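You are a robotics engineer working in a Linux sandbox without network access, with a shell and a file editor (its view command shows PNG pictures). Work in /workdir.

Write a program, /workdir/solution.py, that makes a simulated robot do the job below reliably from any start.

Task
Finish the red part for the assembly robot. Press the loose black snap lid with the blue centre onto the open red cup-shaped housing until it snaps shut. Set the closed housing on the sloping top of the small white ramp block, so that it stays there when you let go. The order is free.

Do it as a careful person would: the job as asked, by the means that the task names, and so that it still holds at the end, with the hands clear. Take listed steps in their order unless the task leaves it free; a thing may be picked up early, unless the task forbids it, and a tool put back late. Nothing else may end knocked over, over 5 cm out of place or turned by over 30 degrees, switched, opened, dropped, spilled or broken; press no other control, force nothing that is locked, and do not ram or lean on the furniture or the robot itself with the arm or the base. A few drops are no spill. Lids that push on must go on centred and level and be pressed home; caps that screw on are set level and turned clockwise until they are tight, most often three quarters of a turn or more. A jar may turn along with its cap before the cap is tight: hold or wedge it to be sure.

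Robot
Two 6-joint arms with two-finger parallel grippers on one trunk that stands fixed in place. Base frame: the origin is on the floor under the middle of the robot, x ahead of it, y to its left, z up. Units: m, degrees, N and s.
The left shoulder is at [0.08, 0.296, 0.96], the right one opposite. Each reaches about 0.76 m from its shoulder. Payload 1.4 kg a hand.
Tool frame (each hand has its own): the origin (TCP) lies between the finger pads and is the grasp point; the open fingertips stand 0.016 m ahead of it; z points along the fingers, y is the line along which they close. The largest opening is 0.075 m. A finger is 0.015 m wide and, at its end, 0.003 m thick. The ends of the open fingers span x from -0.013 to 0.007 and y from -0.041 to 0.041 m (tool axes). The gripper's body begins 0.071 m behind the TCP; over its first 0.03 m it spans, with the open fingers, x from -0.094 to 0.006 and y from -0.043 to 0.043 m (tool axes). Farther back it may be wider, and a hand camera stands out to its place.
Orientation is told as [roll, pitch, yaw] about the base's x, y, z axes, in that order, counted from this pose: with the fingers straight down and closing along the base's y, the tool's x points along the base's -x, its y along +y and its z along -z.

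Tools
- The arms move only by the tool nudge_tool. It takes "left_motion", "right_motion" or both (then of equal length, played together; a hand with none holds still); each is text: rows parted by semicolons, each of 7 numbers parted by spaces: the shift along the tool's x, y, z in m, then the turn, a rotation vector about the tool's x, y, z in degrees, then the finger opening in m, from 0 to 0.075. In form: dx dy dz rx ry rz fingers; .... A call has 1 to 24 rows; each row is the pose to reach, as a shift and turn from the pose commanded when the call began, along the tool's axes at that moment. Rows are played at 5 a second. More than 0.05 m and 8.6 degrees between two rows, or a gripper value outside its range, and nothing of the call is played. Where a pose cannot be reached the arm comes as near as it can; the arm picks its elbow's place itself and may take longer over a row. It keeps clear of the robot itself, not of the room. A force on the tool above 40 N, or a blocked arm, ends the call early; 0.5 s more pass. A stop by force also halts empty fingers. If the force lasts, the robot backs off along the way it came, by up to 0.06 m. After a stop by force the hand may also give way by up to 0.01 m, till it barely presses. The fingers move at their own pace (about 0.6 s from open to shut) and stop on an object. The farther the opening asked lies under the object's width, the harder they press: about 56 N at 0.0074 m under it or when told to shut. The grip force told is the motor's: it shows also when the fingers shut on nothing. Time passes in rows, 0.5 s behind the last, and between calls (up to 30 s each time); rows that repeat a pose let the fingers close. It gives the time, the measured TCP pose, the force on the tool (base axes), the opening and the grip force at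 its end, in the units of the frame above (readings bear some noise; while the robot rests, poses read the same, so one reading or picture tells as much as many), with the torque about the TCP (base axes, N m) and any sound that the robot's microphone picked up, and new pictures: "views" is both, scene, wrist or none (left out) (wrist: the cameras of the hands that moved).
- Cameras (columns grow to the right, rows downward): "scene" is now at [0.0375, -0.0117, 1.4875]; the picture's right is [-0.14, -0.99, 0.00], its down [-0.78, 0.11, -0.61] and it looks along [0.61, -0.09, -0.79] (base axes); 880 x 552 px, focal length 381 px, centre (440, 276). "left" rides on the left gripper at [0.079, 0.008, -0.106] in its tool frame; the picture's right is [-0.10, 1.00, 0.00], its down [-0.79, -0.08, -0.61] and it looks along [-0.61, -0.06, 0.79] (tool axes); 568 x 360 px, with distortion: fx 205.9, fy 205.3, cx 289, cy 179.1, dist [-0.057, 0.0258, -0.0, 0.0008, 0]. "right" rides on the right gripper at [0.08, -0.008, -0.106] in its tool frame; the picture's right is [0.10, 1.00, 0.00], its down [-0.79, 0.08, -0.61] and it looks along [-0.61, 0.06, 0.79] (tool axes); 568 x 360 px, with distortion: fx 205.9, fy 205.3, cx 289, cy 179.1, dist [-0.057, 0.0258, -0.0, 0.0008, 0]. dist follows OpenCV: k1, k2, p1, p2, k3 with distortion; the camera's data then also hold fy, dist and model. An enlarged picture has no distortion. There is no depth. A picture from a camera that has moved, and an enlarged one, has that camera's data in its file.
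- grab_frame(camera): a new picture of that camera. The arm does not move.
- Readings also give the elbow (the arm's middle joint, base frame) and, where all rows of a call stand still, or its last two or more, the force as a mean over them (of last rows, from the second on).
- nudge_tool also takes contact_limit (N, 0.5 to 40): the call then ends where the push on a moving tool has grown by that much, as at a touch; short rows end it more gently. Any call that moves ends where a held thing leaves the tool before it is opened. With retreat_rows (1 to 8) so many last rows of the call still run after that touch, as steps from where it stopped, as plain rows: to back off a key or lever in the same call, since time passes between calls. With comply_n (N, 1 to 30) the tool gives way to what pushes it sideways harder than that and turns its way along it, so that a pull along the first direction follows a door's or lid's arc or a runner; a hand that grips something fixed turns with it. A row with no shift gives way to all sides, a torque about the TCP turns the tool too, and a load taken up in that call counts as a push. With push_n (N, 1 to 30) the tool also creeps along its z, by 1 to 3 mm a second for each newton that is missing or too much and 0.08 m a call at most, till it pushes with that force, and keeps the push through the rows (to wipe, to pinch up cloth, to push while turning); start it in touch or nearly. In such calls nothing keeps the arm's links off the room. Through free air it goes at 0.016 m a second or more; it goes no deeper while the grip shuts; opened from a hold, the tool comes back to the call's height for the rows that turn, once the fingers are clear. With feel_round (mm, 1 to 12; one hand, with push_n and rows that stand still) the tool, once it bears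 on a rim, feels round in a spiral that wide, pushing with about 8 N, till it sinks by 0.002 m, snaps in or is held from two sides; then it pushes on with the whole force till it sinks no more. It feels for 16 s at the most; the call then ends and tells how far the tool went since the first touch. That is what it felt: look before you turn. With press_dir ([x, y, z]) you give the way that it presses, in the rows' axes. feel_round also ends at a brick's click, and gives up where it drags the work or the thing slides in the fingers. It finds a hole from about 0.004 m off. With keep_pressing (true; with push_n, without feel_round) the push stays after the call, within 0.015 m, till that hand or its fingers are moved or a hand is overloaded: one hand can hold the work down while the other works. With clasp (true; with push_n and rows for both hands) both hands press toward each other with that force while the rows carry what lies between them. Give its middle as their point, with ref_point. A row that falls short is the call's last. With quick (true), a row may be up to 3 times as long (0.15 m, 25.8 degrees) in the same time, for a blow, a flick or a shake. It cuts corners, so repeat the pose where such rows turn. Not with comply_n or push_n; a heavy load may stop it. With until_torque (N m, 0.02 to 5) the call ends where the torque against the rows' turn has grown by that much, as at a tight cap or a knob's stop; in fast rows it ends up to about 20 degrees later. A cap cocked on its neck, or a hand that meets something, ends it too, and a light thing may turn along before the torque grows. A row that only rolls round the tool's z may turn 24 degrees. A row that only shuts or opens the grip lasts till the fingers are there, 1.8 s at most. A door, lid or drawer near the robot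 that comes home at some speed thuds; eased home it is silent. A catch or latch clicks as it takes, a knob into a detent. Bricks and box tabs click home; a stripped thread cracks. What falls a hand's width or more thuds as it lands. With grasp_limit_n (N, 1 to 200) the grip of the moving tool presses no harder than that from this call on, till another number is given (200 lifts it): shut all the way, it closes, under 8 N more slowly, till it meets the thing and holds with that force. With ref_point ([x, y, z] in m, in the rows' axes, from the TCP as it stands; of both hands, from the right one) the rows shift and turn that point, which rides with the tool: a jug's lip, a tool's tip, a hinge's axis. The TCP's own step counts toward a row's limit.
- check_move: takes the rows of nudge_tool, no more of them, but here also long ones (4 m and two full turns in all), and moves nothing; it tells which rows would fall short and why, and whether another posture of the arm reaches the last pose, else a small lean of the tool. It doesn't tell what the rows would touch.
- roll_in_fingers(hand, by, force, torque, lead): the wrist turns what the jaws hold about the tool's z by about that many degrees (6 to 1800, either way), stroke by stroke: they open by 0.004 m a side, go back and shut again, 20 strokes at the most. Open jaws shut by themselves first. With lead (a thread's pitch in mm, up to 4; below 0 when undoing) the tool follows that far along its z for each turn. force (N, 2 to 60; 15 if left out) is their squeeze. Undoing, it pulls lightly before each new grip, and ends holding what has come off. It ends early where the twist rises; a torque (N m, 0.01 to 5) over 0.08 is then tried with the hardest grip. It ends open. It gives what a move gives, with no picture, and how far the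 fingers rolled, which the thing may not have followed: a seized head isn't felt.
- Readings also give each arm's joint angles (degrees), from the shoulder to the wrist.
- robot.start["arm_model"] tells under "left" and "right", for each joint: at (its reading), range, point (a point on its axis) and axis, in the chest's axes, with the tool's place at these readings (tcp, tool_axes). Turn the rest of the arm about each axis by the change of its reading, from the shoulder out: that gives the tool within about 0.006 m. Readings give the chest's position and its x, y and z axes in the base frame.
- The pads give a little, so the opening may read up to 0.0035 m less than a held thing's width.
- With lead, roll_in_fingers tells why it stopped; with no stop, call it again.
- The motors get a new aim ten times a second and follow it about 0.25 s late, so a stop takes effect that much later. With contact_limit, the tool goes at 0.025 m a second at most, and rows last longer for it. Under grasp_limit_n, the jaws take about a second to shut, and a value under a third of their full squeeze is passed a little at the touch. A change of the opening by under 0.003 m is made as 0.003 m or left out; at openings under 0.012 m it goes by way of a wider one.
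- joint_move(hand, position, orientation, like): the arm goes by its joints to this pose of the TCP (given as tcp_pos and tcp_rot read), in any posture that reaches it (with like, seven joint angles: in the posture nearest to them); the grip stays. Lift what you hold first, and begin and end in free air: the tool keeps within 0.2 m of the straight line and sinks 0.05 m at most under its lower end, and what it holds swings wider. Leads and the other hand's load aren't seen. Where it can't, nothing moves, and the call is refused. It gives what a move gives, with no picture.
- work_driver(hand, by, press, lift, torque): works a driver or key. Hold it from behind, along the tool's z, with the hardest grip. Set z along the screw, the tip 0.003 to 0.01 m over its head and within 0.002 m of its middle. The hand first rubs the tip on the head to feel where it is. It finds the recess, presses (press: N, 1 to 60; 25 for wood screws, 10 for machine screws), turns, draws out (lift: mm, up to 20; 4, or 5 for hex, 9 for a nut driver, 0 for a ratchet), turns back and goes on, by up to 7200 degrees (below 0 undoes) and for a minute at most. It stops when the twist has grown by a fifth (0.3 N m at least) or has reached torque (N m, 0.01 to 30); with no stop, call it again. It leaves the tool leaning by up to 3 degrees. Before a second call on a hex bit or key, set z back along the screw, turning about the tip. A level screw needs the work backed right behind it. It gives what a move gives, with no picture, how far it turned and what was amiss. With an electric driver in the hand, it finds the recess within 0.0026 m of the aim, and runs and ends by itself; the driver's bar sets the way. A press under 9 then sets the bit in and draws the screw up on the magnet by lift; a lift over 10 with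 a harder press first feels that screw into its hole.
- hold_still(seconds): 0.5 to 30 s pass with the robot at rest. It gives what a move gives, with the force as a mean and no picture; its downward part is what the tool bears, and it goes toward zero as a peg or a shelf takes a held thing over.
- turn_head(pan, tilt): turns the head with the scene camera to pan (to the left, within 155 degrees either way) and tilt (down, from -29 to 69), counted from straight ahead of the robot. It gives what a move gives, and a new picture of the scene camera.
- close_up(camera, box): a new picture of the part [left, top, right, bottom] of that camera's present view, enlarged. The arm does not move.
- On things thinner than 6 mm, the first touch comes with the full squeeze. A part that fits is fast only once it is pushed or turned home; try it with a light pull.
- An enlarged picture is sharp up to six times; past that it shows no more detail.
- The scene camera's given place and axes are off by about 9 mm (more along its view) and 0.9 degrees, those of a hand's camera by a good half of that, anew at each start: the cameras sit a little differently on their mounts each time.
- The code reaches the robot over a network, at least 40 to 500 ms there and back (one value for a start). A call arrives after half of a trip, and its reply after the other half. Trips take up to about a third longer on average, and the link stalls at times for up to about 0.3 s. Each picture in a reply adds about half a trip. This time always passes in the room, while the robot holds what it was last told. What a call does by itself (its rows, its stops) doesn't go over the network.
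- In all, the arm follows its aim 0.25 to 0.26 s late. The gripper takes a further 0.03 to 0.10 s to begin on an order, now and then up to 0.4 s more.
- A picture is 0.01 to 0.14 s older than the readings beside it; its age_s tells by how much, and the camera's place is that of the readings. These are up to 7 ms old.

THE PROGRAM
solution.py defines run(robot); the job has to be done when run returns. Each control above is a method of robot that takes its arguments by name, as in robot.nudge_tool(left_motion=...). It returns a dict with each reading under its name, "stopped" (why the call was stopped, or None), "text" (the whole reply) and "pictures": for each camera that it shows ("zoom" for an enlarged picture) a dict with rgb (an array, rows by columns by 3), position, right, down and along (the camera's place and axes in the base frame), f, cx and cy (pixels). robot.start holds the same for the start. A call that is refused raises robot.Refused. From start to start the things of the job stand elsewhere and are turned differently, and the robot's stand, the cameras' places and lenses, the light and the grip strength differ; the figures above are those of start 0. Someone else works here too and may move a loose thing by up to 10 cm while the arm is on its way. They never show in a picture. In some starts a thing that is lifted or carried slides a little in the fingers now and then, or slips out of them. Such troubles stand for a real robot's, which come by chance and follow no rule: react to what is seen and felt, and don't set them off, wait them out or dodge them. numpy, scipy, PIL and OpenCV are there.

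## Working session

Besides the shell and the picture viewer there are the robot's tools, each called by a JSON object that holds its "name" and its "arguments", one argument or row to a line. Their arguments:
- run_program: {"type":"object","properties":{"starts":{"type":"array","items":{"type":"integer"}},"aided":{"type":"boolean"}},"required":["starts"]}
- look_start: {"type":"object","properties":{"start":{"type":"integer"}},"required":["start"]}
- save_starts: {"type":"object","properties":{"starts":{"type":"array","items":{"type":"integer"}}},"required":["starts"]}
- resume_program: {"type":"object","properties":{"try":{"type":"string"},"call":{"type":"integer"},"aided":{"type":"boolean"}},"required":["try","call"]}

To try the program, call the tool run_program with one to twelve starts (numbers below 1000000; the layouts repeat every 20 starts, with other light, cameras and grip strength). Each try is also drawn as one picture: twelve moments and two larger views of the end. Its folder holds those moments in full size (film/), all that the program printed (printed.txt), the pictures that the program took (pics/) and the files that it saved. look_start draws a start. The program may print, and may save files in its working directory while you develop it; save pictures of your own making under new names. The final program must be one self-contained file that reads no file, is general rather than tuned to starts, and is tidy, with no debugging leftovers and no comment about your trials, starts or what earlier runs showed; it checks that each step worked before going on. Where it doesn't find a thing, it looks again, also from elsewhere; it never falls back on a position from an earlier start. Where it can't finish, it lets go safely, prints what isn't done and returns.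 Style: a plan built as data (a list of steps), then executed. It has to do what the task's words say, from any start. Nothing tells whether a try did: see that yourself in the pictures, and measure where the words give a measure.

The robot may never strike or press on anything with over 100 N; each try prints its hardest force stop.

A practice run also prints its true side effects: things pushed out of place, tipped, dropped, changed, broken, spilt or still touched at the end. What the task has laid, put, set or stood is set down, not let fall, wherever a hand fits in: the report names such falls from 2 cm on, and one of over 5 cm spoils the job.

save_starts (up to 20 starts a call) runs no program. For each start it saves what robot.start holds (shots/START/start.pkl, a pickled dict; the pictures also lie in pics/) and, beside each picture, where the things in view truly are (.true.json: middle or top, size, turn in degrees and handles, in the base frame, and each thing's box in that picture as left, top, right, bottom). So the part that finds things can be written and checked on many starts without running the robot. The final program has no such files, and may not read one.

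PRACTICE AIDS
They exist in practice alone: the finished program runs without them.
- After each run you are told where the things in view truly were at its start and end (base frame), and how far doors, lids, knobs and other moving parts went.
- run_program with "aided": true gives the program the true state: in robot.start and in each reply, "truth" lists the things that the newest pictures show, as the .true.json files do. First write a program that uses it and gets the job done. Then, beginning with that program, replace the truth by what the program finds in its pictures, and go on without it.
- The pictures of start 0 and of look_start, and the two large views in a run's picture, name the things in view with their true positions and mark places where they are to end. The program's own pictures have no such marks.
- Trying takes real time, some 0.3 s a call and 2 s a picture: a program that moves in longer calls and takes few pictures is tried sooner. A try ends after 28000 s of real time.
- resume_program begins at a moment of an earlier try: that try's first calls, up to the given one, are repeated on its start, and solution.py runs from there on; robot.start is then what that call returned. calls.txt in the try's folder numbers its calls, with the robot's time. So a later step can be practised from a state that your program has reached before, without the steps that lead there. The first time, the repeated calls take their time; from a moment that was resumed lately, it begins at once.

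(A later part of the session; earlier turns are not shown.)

View /workdir/runs/043_start341/film.png

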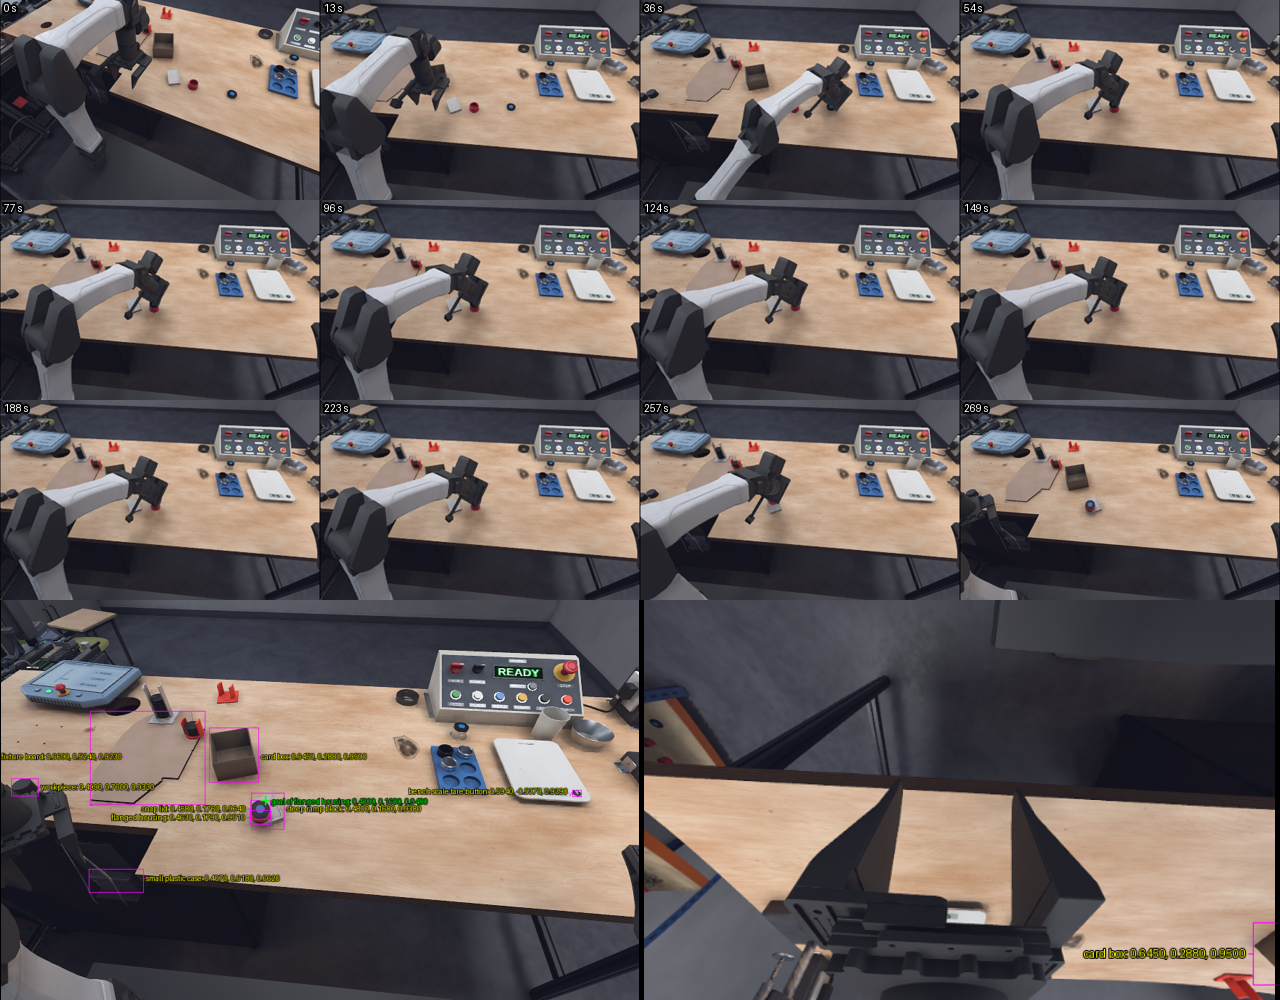

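```bash
cd /workdir && ls && wc -l vis.py parts.py arm.py hand.py job.py dbg.py && cat mk.sh && cat job.py
```

```text
V.py
Vold.py
__pycache__
arm.py
dbg.py
dev.py
ends.py
exp.py
exp2.py
exp3.py
exp4.py
exp5.py
exp6.py
exp7.py
exp8.py
exp_lid.py
flat_cases.pkl
geo1.py
geo2.py
geo3.py
geo4.py
geo5.py
geo6.py
geo7.py
grid.py
hand.py
id1.py
id2.py
id3.py
job.py
keep
kin.py
mk.sh
old
parts.py
pics
plot.py
push.npy
ramp_bench.pkl
ramp_fits.pkl
ramp_views.pkl
runs
rv.py
shots
solution.py
st.py
start0
strip.py
t1.py
t10.py
t11.py
t12.py
t13.py
t14.py
t15.py
t16.py
t17.py
t18.py
t19.py
t2.py
t20.py
t21.py
t22.py
t23.py
t24.py
t25.pkl
t25.py
t26.py
t27.py
t28.py
t28a.txt
t28b.txt
t3.py
t4.py
t5.py
t6.py
t7.py
t8.py
t9.py
view
vis.py
xlib.py
  322 vis.py
  123 parts.py
   95 arm.py
  258 hand.py
  549 job.py
   48 dbg.py
 1395 total
# debug build; `sh mk.sh final` strips the DBG lines
if [ "$1" = final ]; then cat vis.py parts.py arm.py hand.py job.py | grep -v '^ *DBG' > solution.py
else cat vis.py parts.py arm.py hand.py dbg.py job.py > solution.py; fi
cat vis.py parts.py arm.py hand.py job.py | grep -v '^ *DBG' > V.py


# ---------------------------------------------------------------- choosing how to hold a part

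SEAT = {HOUSING: Pose(UP * LID_HOME * MM), SPOT: Pose((0, 0, 0)),
        RAMP: Pose(MM * np.array([5.0, -4.0, ramp_top(5.0)]), turn((0, RAMP_SLOPE, 0)))}
SHORT_OF_LIP = Pose((-0.0105, 0, 0))
# Of the fingertips above the part's foot. The closed housing is taken by its lid alone, since fingers that
# press on both can pry the lid off.
GRIP_HEIGHT = {LID: 0.0046, HOUSING: 0.011, CLOSED: 0.027}
TILTS = (28, 31, 25, 34, 22, 37, 40, 43, 46, 49, 53, 57)        # of the fingers against the part's axis
SWINGS = (0, 10, -10, 20, -20, 30, -30, 45, -45)                # of the hand about the part's axis
LEANS = {HOUSING: (0,), SPOT: (0,), RAMP: (0, 4, 8, 12, 16, 20)}    # of the load against its seat
SNAP_FORCE = 22.0
AMPLE_ROOM = 0.015
AMPLE_REACH, LEAST_REACH = 0.014, 0.002
PRESS_REACH = 0.006                                             # more reach to spare for pressing
DETOUR_COST, STRETCH_COST = 2.5, 100.0                          # of one more transfer, and of one at full stretch


def gaps(points, radii, others):
    """For each of the other parts, how near these balls come to it."""
    return [((pose.inverse() @ points @ shape.hull[:, :3].T + shape.hull[:, 3]).max(1) - radii).min()
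            for shape, pose in others]


def parts_but(places, part):
    return [(shape, pose) for shape, pose in places.items() if shape not in (part, SPOT)]


def stance(hand, place, grip, others, spare, force=0.0):
    """The best way round to hold a part at that place, with reach to spare: a cost, and the tool's pose or None."""
    arm, (points, radii) = hand.arm, hand_balls(READY)
    heading = arm.heading(place.p) - np.degrees(np.arctan2(-grip.R[0, 1], grip.R[1, 1]))
    options = []
    for swing in SWINGS:
        tool = Pose(place.p, turn_onto(UP, place.axis) @ turn(UP * (heading + swing))) @ grip
        rooms = np.array(gaps(tool @ points, radii, others) + [(tool @ points[-1])[2] - radii[-1] - BENCH_Z])
        if rooms.min() > 0:
            options.append((abs(swing) / 15 + 400 * np.maximum(AMPLE_ROOM - rooms, 0).sum(), tool))
    for cost, tool in sorted(options, key=lambda option: option[0])[:4]:
        joints = hand.joints_for(tool.shifted(arm.outward(place.p) * spare + UP * 0.015))
        if joints is not None and arm.stray(joints, arm.lag_for(joints, tool.R @ TIP, -UP * force)) < LONGEST_LAG:
            return cost, tool
    return np.inf, None


def seating(hand, part, onto, places, grip, spare, force=0.0):
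    """The same on the part's seat. On a far ramp it may come down leaning, on the near edge of its foot."""
    seat = places[onto] @ (SEAT[onto] @ SHORT_OF_LIP if onto is RAMP else SEAT[onto])
    spare = spare + PRESS_REACH * (onto is HOUSING)
    for lean in LEANS[onto]:
        leaning = Pose(seat.p + seat.axis * FLANGE_RADIUS * MM * np.sin(np.radians(lean)),
                       turn(np.cross(hand.arm.outward(seat.p), UP) * lean) @ seat.R)
        cost, tool = stance(hand, leaning, grip, parts_but(places, part), spare, force)
        if tool:
            return cost + lean / 4, tool
    return np.inf, None


def grasp_for(hand, part, onto, places, spare_here, spare_there):
    """The grasp that suits both the part's place and its seat: a cost, and the tool's pose or None."""
    best, force = (np.inf, None), SNAP_FORCE * (onto is HOUSING)
    for tilt in TILTS:
        bias = abs(tilt - TILTS[0]) / (4 if onto is HOUSING else 8)
        if bias < best[0]:
            R = tool_turn(0, tilt)
            grip = Pose(UP * GRIP_HEIGHT[part] - R @ TIP, R)
            cost, tool = stance(hand, places[part], grip, parts_but(places, part), spare_here)
            if tool:
                cost += bias + seating(hand, part, onto, places, grip, spare_there, force)[0]
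            if cost < best[0]:
                best = cost, tool
    return best


# ---------------------------------------------------------------- the job

Step = namedtuple("Step", "action hand part onto")
Landing = namedtuple("Landing", "off_centre off_level aimed_gap widest_gap step drift")

ROUNDS = 14
LANDING_TRIES = 20
TRAVEL_HEIGHT = 0.075
CARRY_HEIGHT = {LID: 0.038, HOUSING: 0.02, CLOSED: 0.02}
GRIP_SLACK = {LID: 0.0012, HOUSING: 0.003, CLOSED: 0.0012}
LANDING = {
    HOUSING: Landing(off_centre=0.0014, off_level=3.2, aimed_gap=0.0012, widest_gap=0.0037, step=0.015, drift=0.04),
    RAMP: Landing(off_centre=0.0022, off_level=6.0, aimed_gap=0.001, widest_gap=0.003, step=0.005, drift=0.008)}
MORE_GAP, MOST_GAP = 0.004, 0.012       # allowed over the ramp after each failed landing, and in all
HEAD_AIMS = ((5, 50), (25, 50), (-20, 50), (5, 62))
PUSHES = (8, 6, 2, 2, 2, 2, 2)
HOME_GAP = 0.0009
ASKEW_LEAN, ASKEW_GAP = 3.5, 0.002


class Job:
    def __init__(self, robot):
        self.robot = robot
        self.sounds = []
        self.head = Eye(robot, self.sounds)
        self.hands = [Hand(robot, self.sounds, side) for side in ("left", "right")]
        self.places = {}
        self.askew = False
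        self.spare = AMPLE_REACH
        self.allowance = 0.0
        self.aim = None

    @property
    def snapped(self):
        """Whether the lid has snapped home and has not popped off since."""
        return self.sounds[-1:] == ["snap"]

    @property
    def body(self):
        return CLOSED if self.snapped else HOUSING

    def on_ramp(self):
        if self.askew or not self.snapped or CLOSED not in self.places or RAMP not in self.places:
            return False
        seat, housing = self.places[RAMP] @ SEAT[RAMP], self.places[CLOSED]
        return np.linalg.norm(housing.p - seat.p) < 0.015 and angle_between(housing.axis, seat.axis) < 10

    # -------- looking

    def viewpoints(self):
        for pan, tilt in HEAD_AIMS:
            self.head.whole = self.head.take(self.robot.turn_head(pan=pan, tilt=tilt))
            yield self.head
        self.robot.turn_head(pan=HEAD_AIMS[0][0], tilt=HEAD_AIMS[0][1])
        for hand in self.hands:
            for heading in (10, -30):
                hand.travel(hand.arm.station(heading, 0.34, 10))
                hand.overview()
                yield hand
            self.park(hand)

    def survey(self):
        """Parks the arms and finds the parts, from one viewpoint after another."""
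        for hand in self.hands:
            self.park(hand)
        wanted = (RAMP, CLOSED) if self.snapped else (RAMP, HOUSING, LID)
        earlier, self.places = self.places, {}
        for eye in self.viewpoints():
            for part in wanted:
                if part not in self.places:
                    self.find(eye, part, earlier.get(part))
            if len(self.places) == len(wanted):
                for hand in self.hands:
                    self.park(hand)
                self.head.overview()
                return
        missing = " and the ".join(NAME[part] for part in wanted if part not in self.places)
        self.places = {part: pose for part, pose in earlier.items() if part is RAMP}
        raise Trouble(f"the {missing} cannot be seen")

    def find(self, eye, part, earlier):
        """Looks closely at each likely place; the height of what a part stands on gives its range."""
        guesses, middle = patches(eye.whole, part)[:4], UP * PATCH[part][1]
        if part is RAMP and earlier and all(np.linalg.norm(guess.p - earlier.p) > 0.03 for guess in guesses):
            guesses.append(Pose((*earlier.p[:2], BENCH_Z)))
        under = {LID: HOUSING, CLOSED: RAMP}.get(part)
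        if under in self.places:
            on_top = self.places[under] @ SEAT[under]
            shown = eye.whole.at_height(eye.whole.project(on_top @ middle), BENCH_Z + middle[2])
            guesses = [on_top if np.linalg.norm((guess.p - shown)[:2]) < 0.03 else guess for guess in guesses]
        best = GOOD_FIT[part]
        for guess in guesses:
            view = eye.close_up(guess @ part.cloud, 0.03)
            seen, share = eye.spot(view, part, guess, 0.03, any_turn=part is RAMP)
            if share >= best:
                place = view.at_height(view.project(seen.p), guess.p[2])
                best, self.places[part] = share, Pose(place, turn_onto(seen.axis, guess.axis) @ seen.R)

    def hiding(self, hand, part):
        """The parts that may stand in front of this one, as the hand's camera sees them."""
        def distance(pose):
            return np.linalg.norm(pose.p - hand.whole.pose.p)

        things = [(shape, pose) for shape, pose in parts_but(self.places, part)
                  if shape is not hand.load and 0.06 < distance(pose) < distance(self.places[part]) - 0.03]
        return things + ([(hand.load, hand.load_pose)] if hand.load else [])

    def refind(self, hand, part, radius, view=None):
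        guess = self.places[part]
        view = view or hand.close_up(guess @ part.cloud, radius)
        seen, share = hand.spot(view, part, guess, radius, self.hiding(hand, part))
        if share < GOOD_FIT[part]:
            raise Trouble(f"the {NAME[part]} is not where it was")
        self.places[part] = hand.level_by(seen, guess.axis)

    def arrive(self, hand, part):
        """Takes the first close looks at a part. What the estimate was off by, the others are off by too.

        A large error means that the part has been moved, unless it is the same as before the last survey:
        then it lies in the cameras.
        """
        guess = self.places[part]
        try:
            self.refind(hand, part, 0.035)
        except Trouble:
            if hand.load:
                raise
            self.refind(hand, part, 0.07)
        self.refind(hand, part, 0.012)
        error = self.places[part].p - guess.p
        DBGSAY("ARRIVE", NAME[part], (error * 1000).round(0))
        large = np.linalg.norm(error) > 0.04 or abs(error[2]) > 0.022
        if large and all(np.linalg.norm(error - earlier) > 0.015 for earlier in hand.large_errors):
            hand.large_errors.append(error)
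            raise Trouble(f"the {NAME[part]} seems to have been moved")
        for other in self.places:
            if other is not part:
                self.places[other] = self.places[other].shifted(error)

    def check_load(self, hand, view=None):
        """Sees how the load sits in the fingers now."""
        if hand.load is CLOSED and not self.snapped:
            hand.load, hand.held = LID, hand.held @ SEAT[HOUSING]
            raise Trouble("the lid has popped off the housing")
        shape, guess = LID_TOP if hand.load is LID else hand.load, hand.load_pose
        seen, share = hand.spot(view or hand.close_up(guess @ shape.cloud, 0.008), shape, guess, 0.008)
        if share < FAIR_FIT:
            raise Trouble(f"the {NAME[hand.load]} has shifted in the fingers")
        hand.held = hand.pose.inverse() @ seen

    def sight(self, hand, onto):
        """How far the load is off centre, off level and above its seat, from one picture of both."""
        points = np.vstack([self.places[onto] @ onto.cloud, hand.load_pose @ hand.load.cloud])
        view = hand.close_up(points, 0.005)
        self.check_load(hand, view)
        self.refind(hand, onto, 0.008, view)
        DBGSIGHT(self, hand, onto)
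        load, aim = hand.load_pose, self.places[onto] @ self.aim
        return np.linalg.norm((load.p - aim.p)[:2]), angle_between(load.axis, aim.axis), load.p[2] - aim.p[2]

    def stands_askew(self, hand):
        """Whether the closed housing rides on the ramp's lip or rail, from one picture of both."""
        housing, ramp = self.places[CLOSED], self.places[RAMP]
        view = hand.close_up(np.vstack([housing @ CLOSED.cloud, ramp @ RAMP.cloud]), 0.008)
        housing, _ = hand.spot(view, CLOSED, housing, 0.008)
        seen, share = hand.spot(view, RAMP, ramp, 0.012, [(CLOSED, housing)])
        on_slope = ((seen if share >= GOOD_FIT[RAMP] else ramp) @ SEAT[RAMP]).inverse() @ housing
        raised = (on_slope @ rings((FLANGE_RADIUS, 0)))[:, 2].max()
        DBGSAY("FLAT", (on_slope.p * 1000).round(1), round(angle_between(on_slope.axis, UP), 1), round(raised * 1000, 1), round(share, 2))
        return angle_between(on_slope.axis, UP) > ASKEW_LEAN and raised > ASKEW_GAP

    # -------- planning

    def transfer(self, part, onto, places):
        """The cost of taking a part to its seat, and that transfer with the best hand for it."""
        for spare, extra in ((self.spare, 0), (LEAST_REACH, STRETCH_COST)):
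            costs = [grasp_for(hand, part, onto, places, spare, spare)[0] + 10 * hand.arm.reach(places[onto].p)
                     for hand in self.hands]
            if min(costs) < np.inf:
                return min(costs) + extra, (self.hands[np.argmin(costs)], part, onto)
        return np.inf, None

    def route(self, places):
        """The cost and the list of the transfers that finish the job from these places."""
        legs = [self.transfer(CLOSED, RAMP, {CLOSED: places[self.body], RAMP: places[RAMP]})]
        if not self.snapped:
            legs.insert(0, self.transfer(LID, HOUSING, places))
        return sum(cost for cost, _ in legs), [move for _, move in legs]

    def free_spots(self, hands):
        """Bare places on the bench, well clear of the parts, the handiest for these hands first."""
        others = parts_but(self.places, None)
        spots = [spot for spot in bare_places(self.head.whole)
                 if all(np.linalg.norm(spot.p - pose.p) > 0.09 for _, pose in others)]
        return sorted(spots, key=lambda spot: max(hand.arm.reach(spot.p) for hand in hands))

    def best_route(self):
        """Straight, or after the housing or the lid has been moved to where both hands reach it well."""
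        cost, moves = self.route(self.places)
        spots = self.free_spots(self.hands)[:8]
        for part in (CLOSED,) if self.snapped else (HOUSING, LID):
            for spot in spots:
                rest_cost, rest = self.route({**self.places, part: spot})
                if rest_cost + DETOUR_COST < cost:
                    _, first = self.transfer(part, SPOT, {**self.places, SPOT: spot})
                    if first:
                        cost, moves, self.places[SPOT] = rest_cost + DETOUR_COST, [first, *rest], spot
                if rest_cost < STRETCH_COST:
                    break
        return moves if cost < np.inf else None

    def clearing(self, part):
        """A transfer that only takes this part to a free spot."""
        for spot in self.free_spots(self.hands)[:8]:
            self.places[SPOT] = spot
            _, move = self.transfer(part, SPOT, self.places)
            if move:
                return [move]
        return None

    def plan(self):
        """The steps to take next."""
        if self.on_ramp():
            return []
        if not self.snapped and np.linalg.norm((self.places[LID].p - self.places[HOUSING].p)[:2]) < 0.038:
            moves = self.clearing(LID)
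        else:
            moves = self.best_route() or self.clearing(self.body)
        if not moves:
            raise Trouble("the parts are out of reach")
        finish = {SPOT: self.set_down, HOUSING: self.press_home, RAMP: self.set_on_ramp}
        return [Step(action, hand, part, onto) for hand, part, onto in moves
                for action in (self.pick, finish[onto], self.review)]

    # -------- moves that the steps share

    def rise(self, hand):
        short = BENCH_Z + TRAVEL_HEIGHT - hand.tip[2]
        if short > 0.008:
            hand.travel(hand.pose.shifted(UP * short))

    def park(self, hand):
        home = hand.arm.station(40, 0.25, 0)
        if np.linalg.norm(home.p - hand.pose.p) > 0.03:
            self.rise(hand)
            hand.opening = WIDE
            hand.travel(home)

    def reachable(self, tool, part):
        if not tool:
            self.spare += 0.005
            raise Trouble(f"the {NAME[part]} is hard to reach")
        return tool

    def seated(self, hand, onto):
        """The tool's pose with the load on its seat; that is the aim from now on."""
        tools = (seating(hand, hand.load, onto, self.places, hand.held.inverse(), spare)[1]
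                 for spare in (AMPLE_REACH / 2, LEAST_REACH))
        tool = self.reachable(next(filter(None, tools), None), onto).shifted(UP * self.allowance * (onto is RAMP))
        self.aim = self.places[onto].inverse() @ tool @ hand.held
        DBGSAY("AIM", NAME[onto], "lean", round(angle_between(self.aim.axis, SEAT[onto].axis), 1))
        return tool

    def grip(self, hand, part):
        """Shuts the fingers on the part and tells whether they lie well; if they lie too high or low, opens them."""
        hand.set_fingers(SHUT)
        if not hand.grips:
            raise Trouble(f"the fingers missed the {NAME[part]}")
        hand.load, hand.held = part, hand.pose.inverse() @ self.places[part]
        self.check_load(hand)
        DBGSAY("GRIP", NAME[part], (hand.held.inverse() @ TIP * 1000).round(1))
        if abs((hand.held.inverse() @ TIP)[2] - GRIP_HEIGHT[part]) > GRIP_SLACK[part] + MM:
            hand.set_fingers(READY)
        return hand.grips

    def carry(self, hand, onto, rise):
        """Takes the load to above its seat, as low as the parts on the way allow."""
        goal, others = self.seated(hand, onto).shifted(UP * rise), parts_but(self.places, hand.load)
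        points, radii = hand_balls(hand.width)
        foot = hand.held @ hand.load.cloud[::6]
        points, radii = np.vstack([points, foot]), np.r_[radii, np.zeros(len(foot))]
        for height in self.places[RAMP].p[2] + np.arange(CARRY_HEIGHT[hand.load], 0.07, 0.005):
            start, end = (pose.shifted(UP * max(height - (pose @ hand.held).p[2], least))
                          for pose, least in ((hand.pose, 0.012), (goal, 0.0)))
            way = [start.toward(end, part) for part in np.linspace(0, 1, 15)]
            if all(min(gaps(pose @ points, radii, others)) > 0.01 for pose in way):
                break
        hand.travel(start, stride=0.012)
        self.check_load(hand)
        hand.travel(end, stride=0.02)
        self.check_load(hand)

    def hover(self, hand, onto, rise):
        """Carries the load to where its seat is thought to be, then to just above where it is seen."""
        self.carry(hand, onto, rise)
        self.arrive(hand, onto)
        hand.travel(self.seated(hand, onto).shifted(UP * 0.018), stride=0.012)
        self.sight(hand, onto)

    def landings(self, hand, onto):
        """Lowers the load to its seat, anew after each miss; yields the gap whenever it is there, centred and level."""
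        limit, first = LANDING[onto], self.places[onto].p
        for _ in range(LANDING_TRIES):
            self.seated(hand, onto)
            aim = self.places[onto] @ self.aim
            R = turn_onto(hand.load_pose.axis, aim.axis) @ hand.pose.R
            hand.go(Pose(aim.p + UP * 0.01 - R @ hand.held.p, R), near=0.003, stride=0.01)
            off_centre, off_level, gap = self.sight(hand, onto)
            for _ in range(6):
                if np.linalg.norm((self.places[onto].p - first)[:2]) > limit.drift:
                    raise Trouble(f"the {NAME[onto]} gives way under the {NAME[hand.load]}")
                if off_centre > limit.off_centre or off_level > limit.off_level:
                    break
                if gap < limit.widest_gap:
                    yield gap
                else:
                    hand.sink(min(gap - limit.aimed_gap, limit.step))
                off_centre, off_level, gap = self.sight(hand, onto)
            if gap < 0.006:
                hand.sink(-0.007)
                self.sight(hand, onto)
        raise Trouble(f"the {NAME[hand.load]} does not come down on the middle of the {NAME[onto]}")

    def push(self, hand):
        """Presses the lid harder and harder, as far as the arm can; tells whether it has snapped home."""
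        point, pushed = hand.load_pose.p, 0.0
        for force in PUSHES:
            more = hand.arm.lag_for(hand.joints, point - hand.pose.p, -UP * force)
            if self.snapped or hand.arm.stray(hand.joints, hand.lag + more) > LONGEST_LAG:
                break
            hand.lean_on(point, -UP * force)
            pushed += force
        hand.lean_on(point, UP * pushed)
        DBGSAY("PUSH", pushed, self.snapped)
        return self.snapped

    def holds_fast(self, hand):
        """Tries the lid with a light pull: the housing comes along if it has snapped home."""
        height = hand.pose.p[2]
        hand.sink(-0.012)
        self.places[HOUSING] = self.places[HOUSING].shifted(UP * (hand.pose.p[2] - height) / 2)
        if self.sight(hand, HOUSING)[2] < 2 * HOME_GAP and hand.pose.p[2] > height + 0.005:
            self.sounds.append("snap")
            hand.touch_down()
        return self.snapped

    def release(self, hand, part, place, opening=READY):
        """Opens the fingers, draws them back, and sees that the part has stayed."""
        self.places[part] = place
        hand.ease()
        hand.set_fingers(opening)
        hand.travel(hand.pose.shifted(-0.04 * hand.pose.axis), stride=0.012)
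        self.refind(hand, part, 0.015)

    # -------- the steps

    def pick(self, hand, part, onto):
        def grasp():
            return self.reachable(grasp_for(hand, part, onto, self.places, LEAST_REACH, self.spare)[1]
                                  or grasp_for(hand, part, onto, self.places, LEAST_REACH, LEAST_REACH)[1], part)

        over = part.cloud[:, 2].max() - GRIP_HEIGHT[part]
        if not hand.knows_camera:
            hand.learn_camera()
        hand.travel(grasp().shifted(UP * (over + 0.045)))
        self.arrive(hand, part)
        grip = self.places[part].inverse() @ grasp()
        hand.opening = READY
        hand.travel(self.places[part] @ grip.shifted(UP * (over + 0.012)), stride=0.015)
        self.refind(hand, part, 0.015)
        hand.go(self.places[part] @ grip.shifted(UP * 0.004), stride=0.01)
        for _ in range(14):
            self.refind(hand, part, 0.008)
            miss = self.places[part] @ (UP * GRIP_HEIGHT[part]) - hand.tip
            DBGSAY("GRIPMISS", (miss * 1000).round(1))
            if np.linalg.norm(miss[:2]) > 0.002 or abs(miss[2]) > GRIP_SLACK[part]:
                hand.creep(miss, least=np.array([0.001, 0.8 * GRIP_SLACK[part], 0.001]))
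            elif self.grip(hand, part):
                return
        raise Trouble(f"the fingers do not settle round the {NAME[part]}")

    def set_down(self, hand, part, onto):
        self.carry(hand, onto, 0.018)
        hand.touch_down()
        self.check_load(hand)
        self.release(hand, part, Pose(hand.load_pose.p))

    def press_home(self, hand, part, onto):
        self.hover(hand, onto, 0.02)
        for gap in self.landings(hand, onto):
            if self.push(hand) or (gap < HOME_GAP and self.holds_fast(hand)):
                break
        DBGSIGHT2(self, hand, onto, 'AFTER')
        del self.places[LID], self.places[HOUSING]
        self.release(hand, CLOSED, Pose(hand.load_pose.p - SEAT[HOUSING].p))

    def set_on_ramp(self, hand, part, onto):
        """The fingers open wide, so that the housing slides down to the lip without coming to lean on one."""
        self.hover(hand, onto, 0.03)
        try:
            next(self.landings(hand, onto))
        except Trouble:
            self.allowance = min(self.allowance + MORE_GAP, MOST_GAP)
            raise
        self.release(hand, part, self.places[onto] @ SEAT[onto], WIDE)
        self.askew = self.stands_askew(hand)
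        DBGSAY("ONRAMP", (((self.places[RAMP] @ SEAT[RAMP]).inverse() @ self.places[CLOSED].p) * 1000).round(1))
        if not self.on_ramp():
            raise Trouble("the closed housing does not stand flat on the ramp")

    def review(self, hand, part, onto):
        """With the hands clear, sees that everything stands where the plan has it."""
        expected = self.places
        self.survey()
        if not self.places.keys() <= expected.keys():
            raise Trouble("the lid has not stayed as it was")
        errors = [(pose.p - expected[thing].p)[:2] for thing, pose in self.places.items()]
        DBGSAY("REVIEW", *((e * 1000).round(0) for e in errors))
        if np.linalg.norm(np.ptp(errors, axis=0)) > 0.03:
            raise Trouble("a part has been moved")
        if onto is RAMP and not self.on_ramp():
            raise Trouble("the closed housing has not stayed on the ramp")

    # -------- after a failed step

    def put_aside(self, hand):
        hand.ease()
        self.head.overview()
        for spot in self.free_spots([hand]):
            self.places[SPOT] = Pose((*spot.p[:2], self.places[RAMP].p[2]))
            if seating(hand, hand.load, SPOT, self.places, hand.held.inverse(), AMPLE_REACH)[1]:
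                return self.set_down(hand, hand.load, SPOT)

    def let_go(self, hand):
        """Puts down whatever the hand still holds, on a free spot if there is one, and opens the fingers."""
        if hand.load is LID and self.snapped:
            hand.load = None
        for _ in range(2):
            if hand.load and hand.grips:
                with suppress(Trouble):
                    self.put_aside(hand)
        if hand.load and hand.grips:
            hand.touch_down()
        hand.load = None
        if hand.opening == SHUT and hand.width > 0.005:
            hand.ease()
            hand.set_fingers(READY)


def run(robot):
    job = Job(robot)
    for _ in range(ROUNDS):
        try:
            for hand in job.hands:
                job.let_go(hand)
            job.survey()
            plan = job.plan()
            DBGSAY("PLAN", [(s.hand.name[0], NAME.get(s.part), NAME.get(s.onto)) for s in plan[::3]])
            for action, hand, part, onto in plan:
                DBGSAY("STEP", action.__name__, hand.name, NAME.get(part), NAME.get(onto))
                action(hand, part, onto)
            if job.on_ramp():
                print("Done: the lid is snapped shut and the closed housing stands on the ramp.")
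                return
        except (Trouble, robot.Refused) as trouble:
            DBGSAY("TROUBLE", trouble)
            print(f"A step failed: {trouble}.")
    for hand in job.hands:
        with suppress(Trouble, robot.Refused):
            job.let_go(hand)
            job.park(hand)
    print("Not done:", "the closed housing is not seen to stand on the ramp." if job.snapped
          else "the lid is not snapped shut, and the housing is not on the ramp.")
```

```bash
cd /workdir; cat exp4*; cat st.py
```

```text
# ---- fault injection (test build only)
_left = {LID: 1, CLOSED: 1}
_travel = Hand.travel
_rng = [None]
def _faulty(self, goal, stride=0.035):
    if stride == 0.02 and _left.get(self.load):
        _left[self.load] -= 1
        f = _rng[0].choice([0.4, 0.7, 0.85, 1.0])
        DBGSAY("INJECT drop", NAME[self.load], f)
        _travel(self, self.pose.toward(goal, f), stride)
        self.robot.nudge_tool(**{self.name + "_motion": "0 0 0 0 0 0 0.046;0 0 0 0 0 0 0.046"})
        self.drive(np.zeros(6), hold=3)
    _travel(self, goal, stride)
Hand.travel = _faulty
Hand.heard = lambda self, word: False
_run = run
def run(robot):
    _rng[0] = np.random.default_rng(int(np.asarray(robot.start["pictures"]["scene"]["rgb"], np.int64).sum()))
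    _run(robot)
import sys,glob,re
for d in sorted(glob.glob(f'runs/{sys.argv[1]}_*')):
    L=open(d+'/log.txt').read().splitlines()
    push=[l for l in L if l.startswith('PUSH')]
    sh={}
    for l in L:
        m=re.match(r'   pic \d+ ([a-z ]+?) \[.*share (\S+)',l)
        if m: sh.setdefault(m[1],[]).append(float(m[2]))
    aft=[l for l in L if l.startswith('AFTER')]
    print(d[-3:],'plan',[l.count('(') for l in L if l.startswith('PLAN')],'push',len(push),push[-1][5:] if push else '','land',sum(l.startswith('AIM housing') for l in L)-2,
      'ramp',sum(l.startswith('AIM ramp') for l in L)-2,[l[14:] for l in L if l.startswith('AIM ramp')][-1:],'gm',sum(l.startswith('GRIPMISS') for l in L),'tips',sum(' tips ' in l for l in L),
      'after',re.search(r'\[.*?\]',aft[-1])[0] if aft and '[' in aft[-1] else aft,[l[5:] for l in L if l.startswith('FLAT')],[l[8:70] for l in L if l.startswith('TROUBLE')] or '')
```

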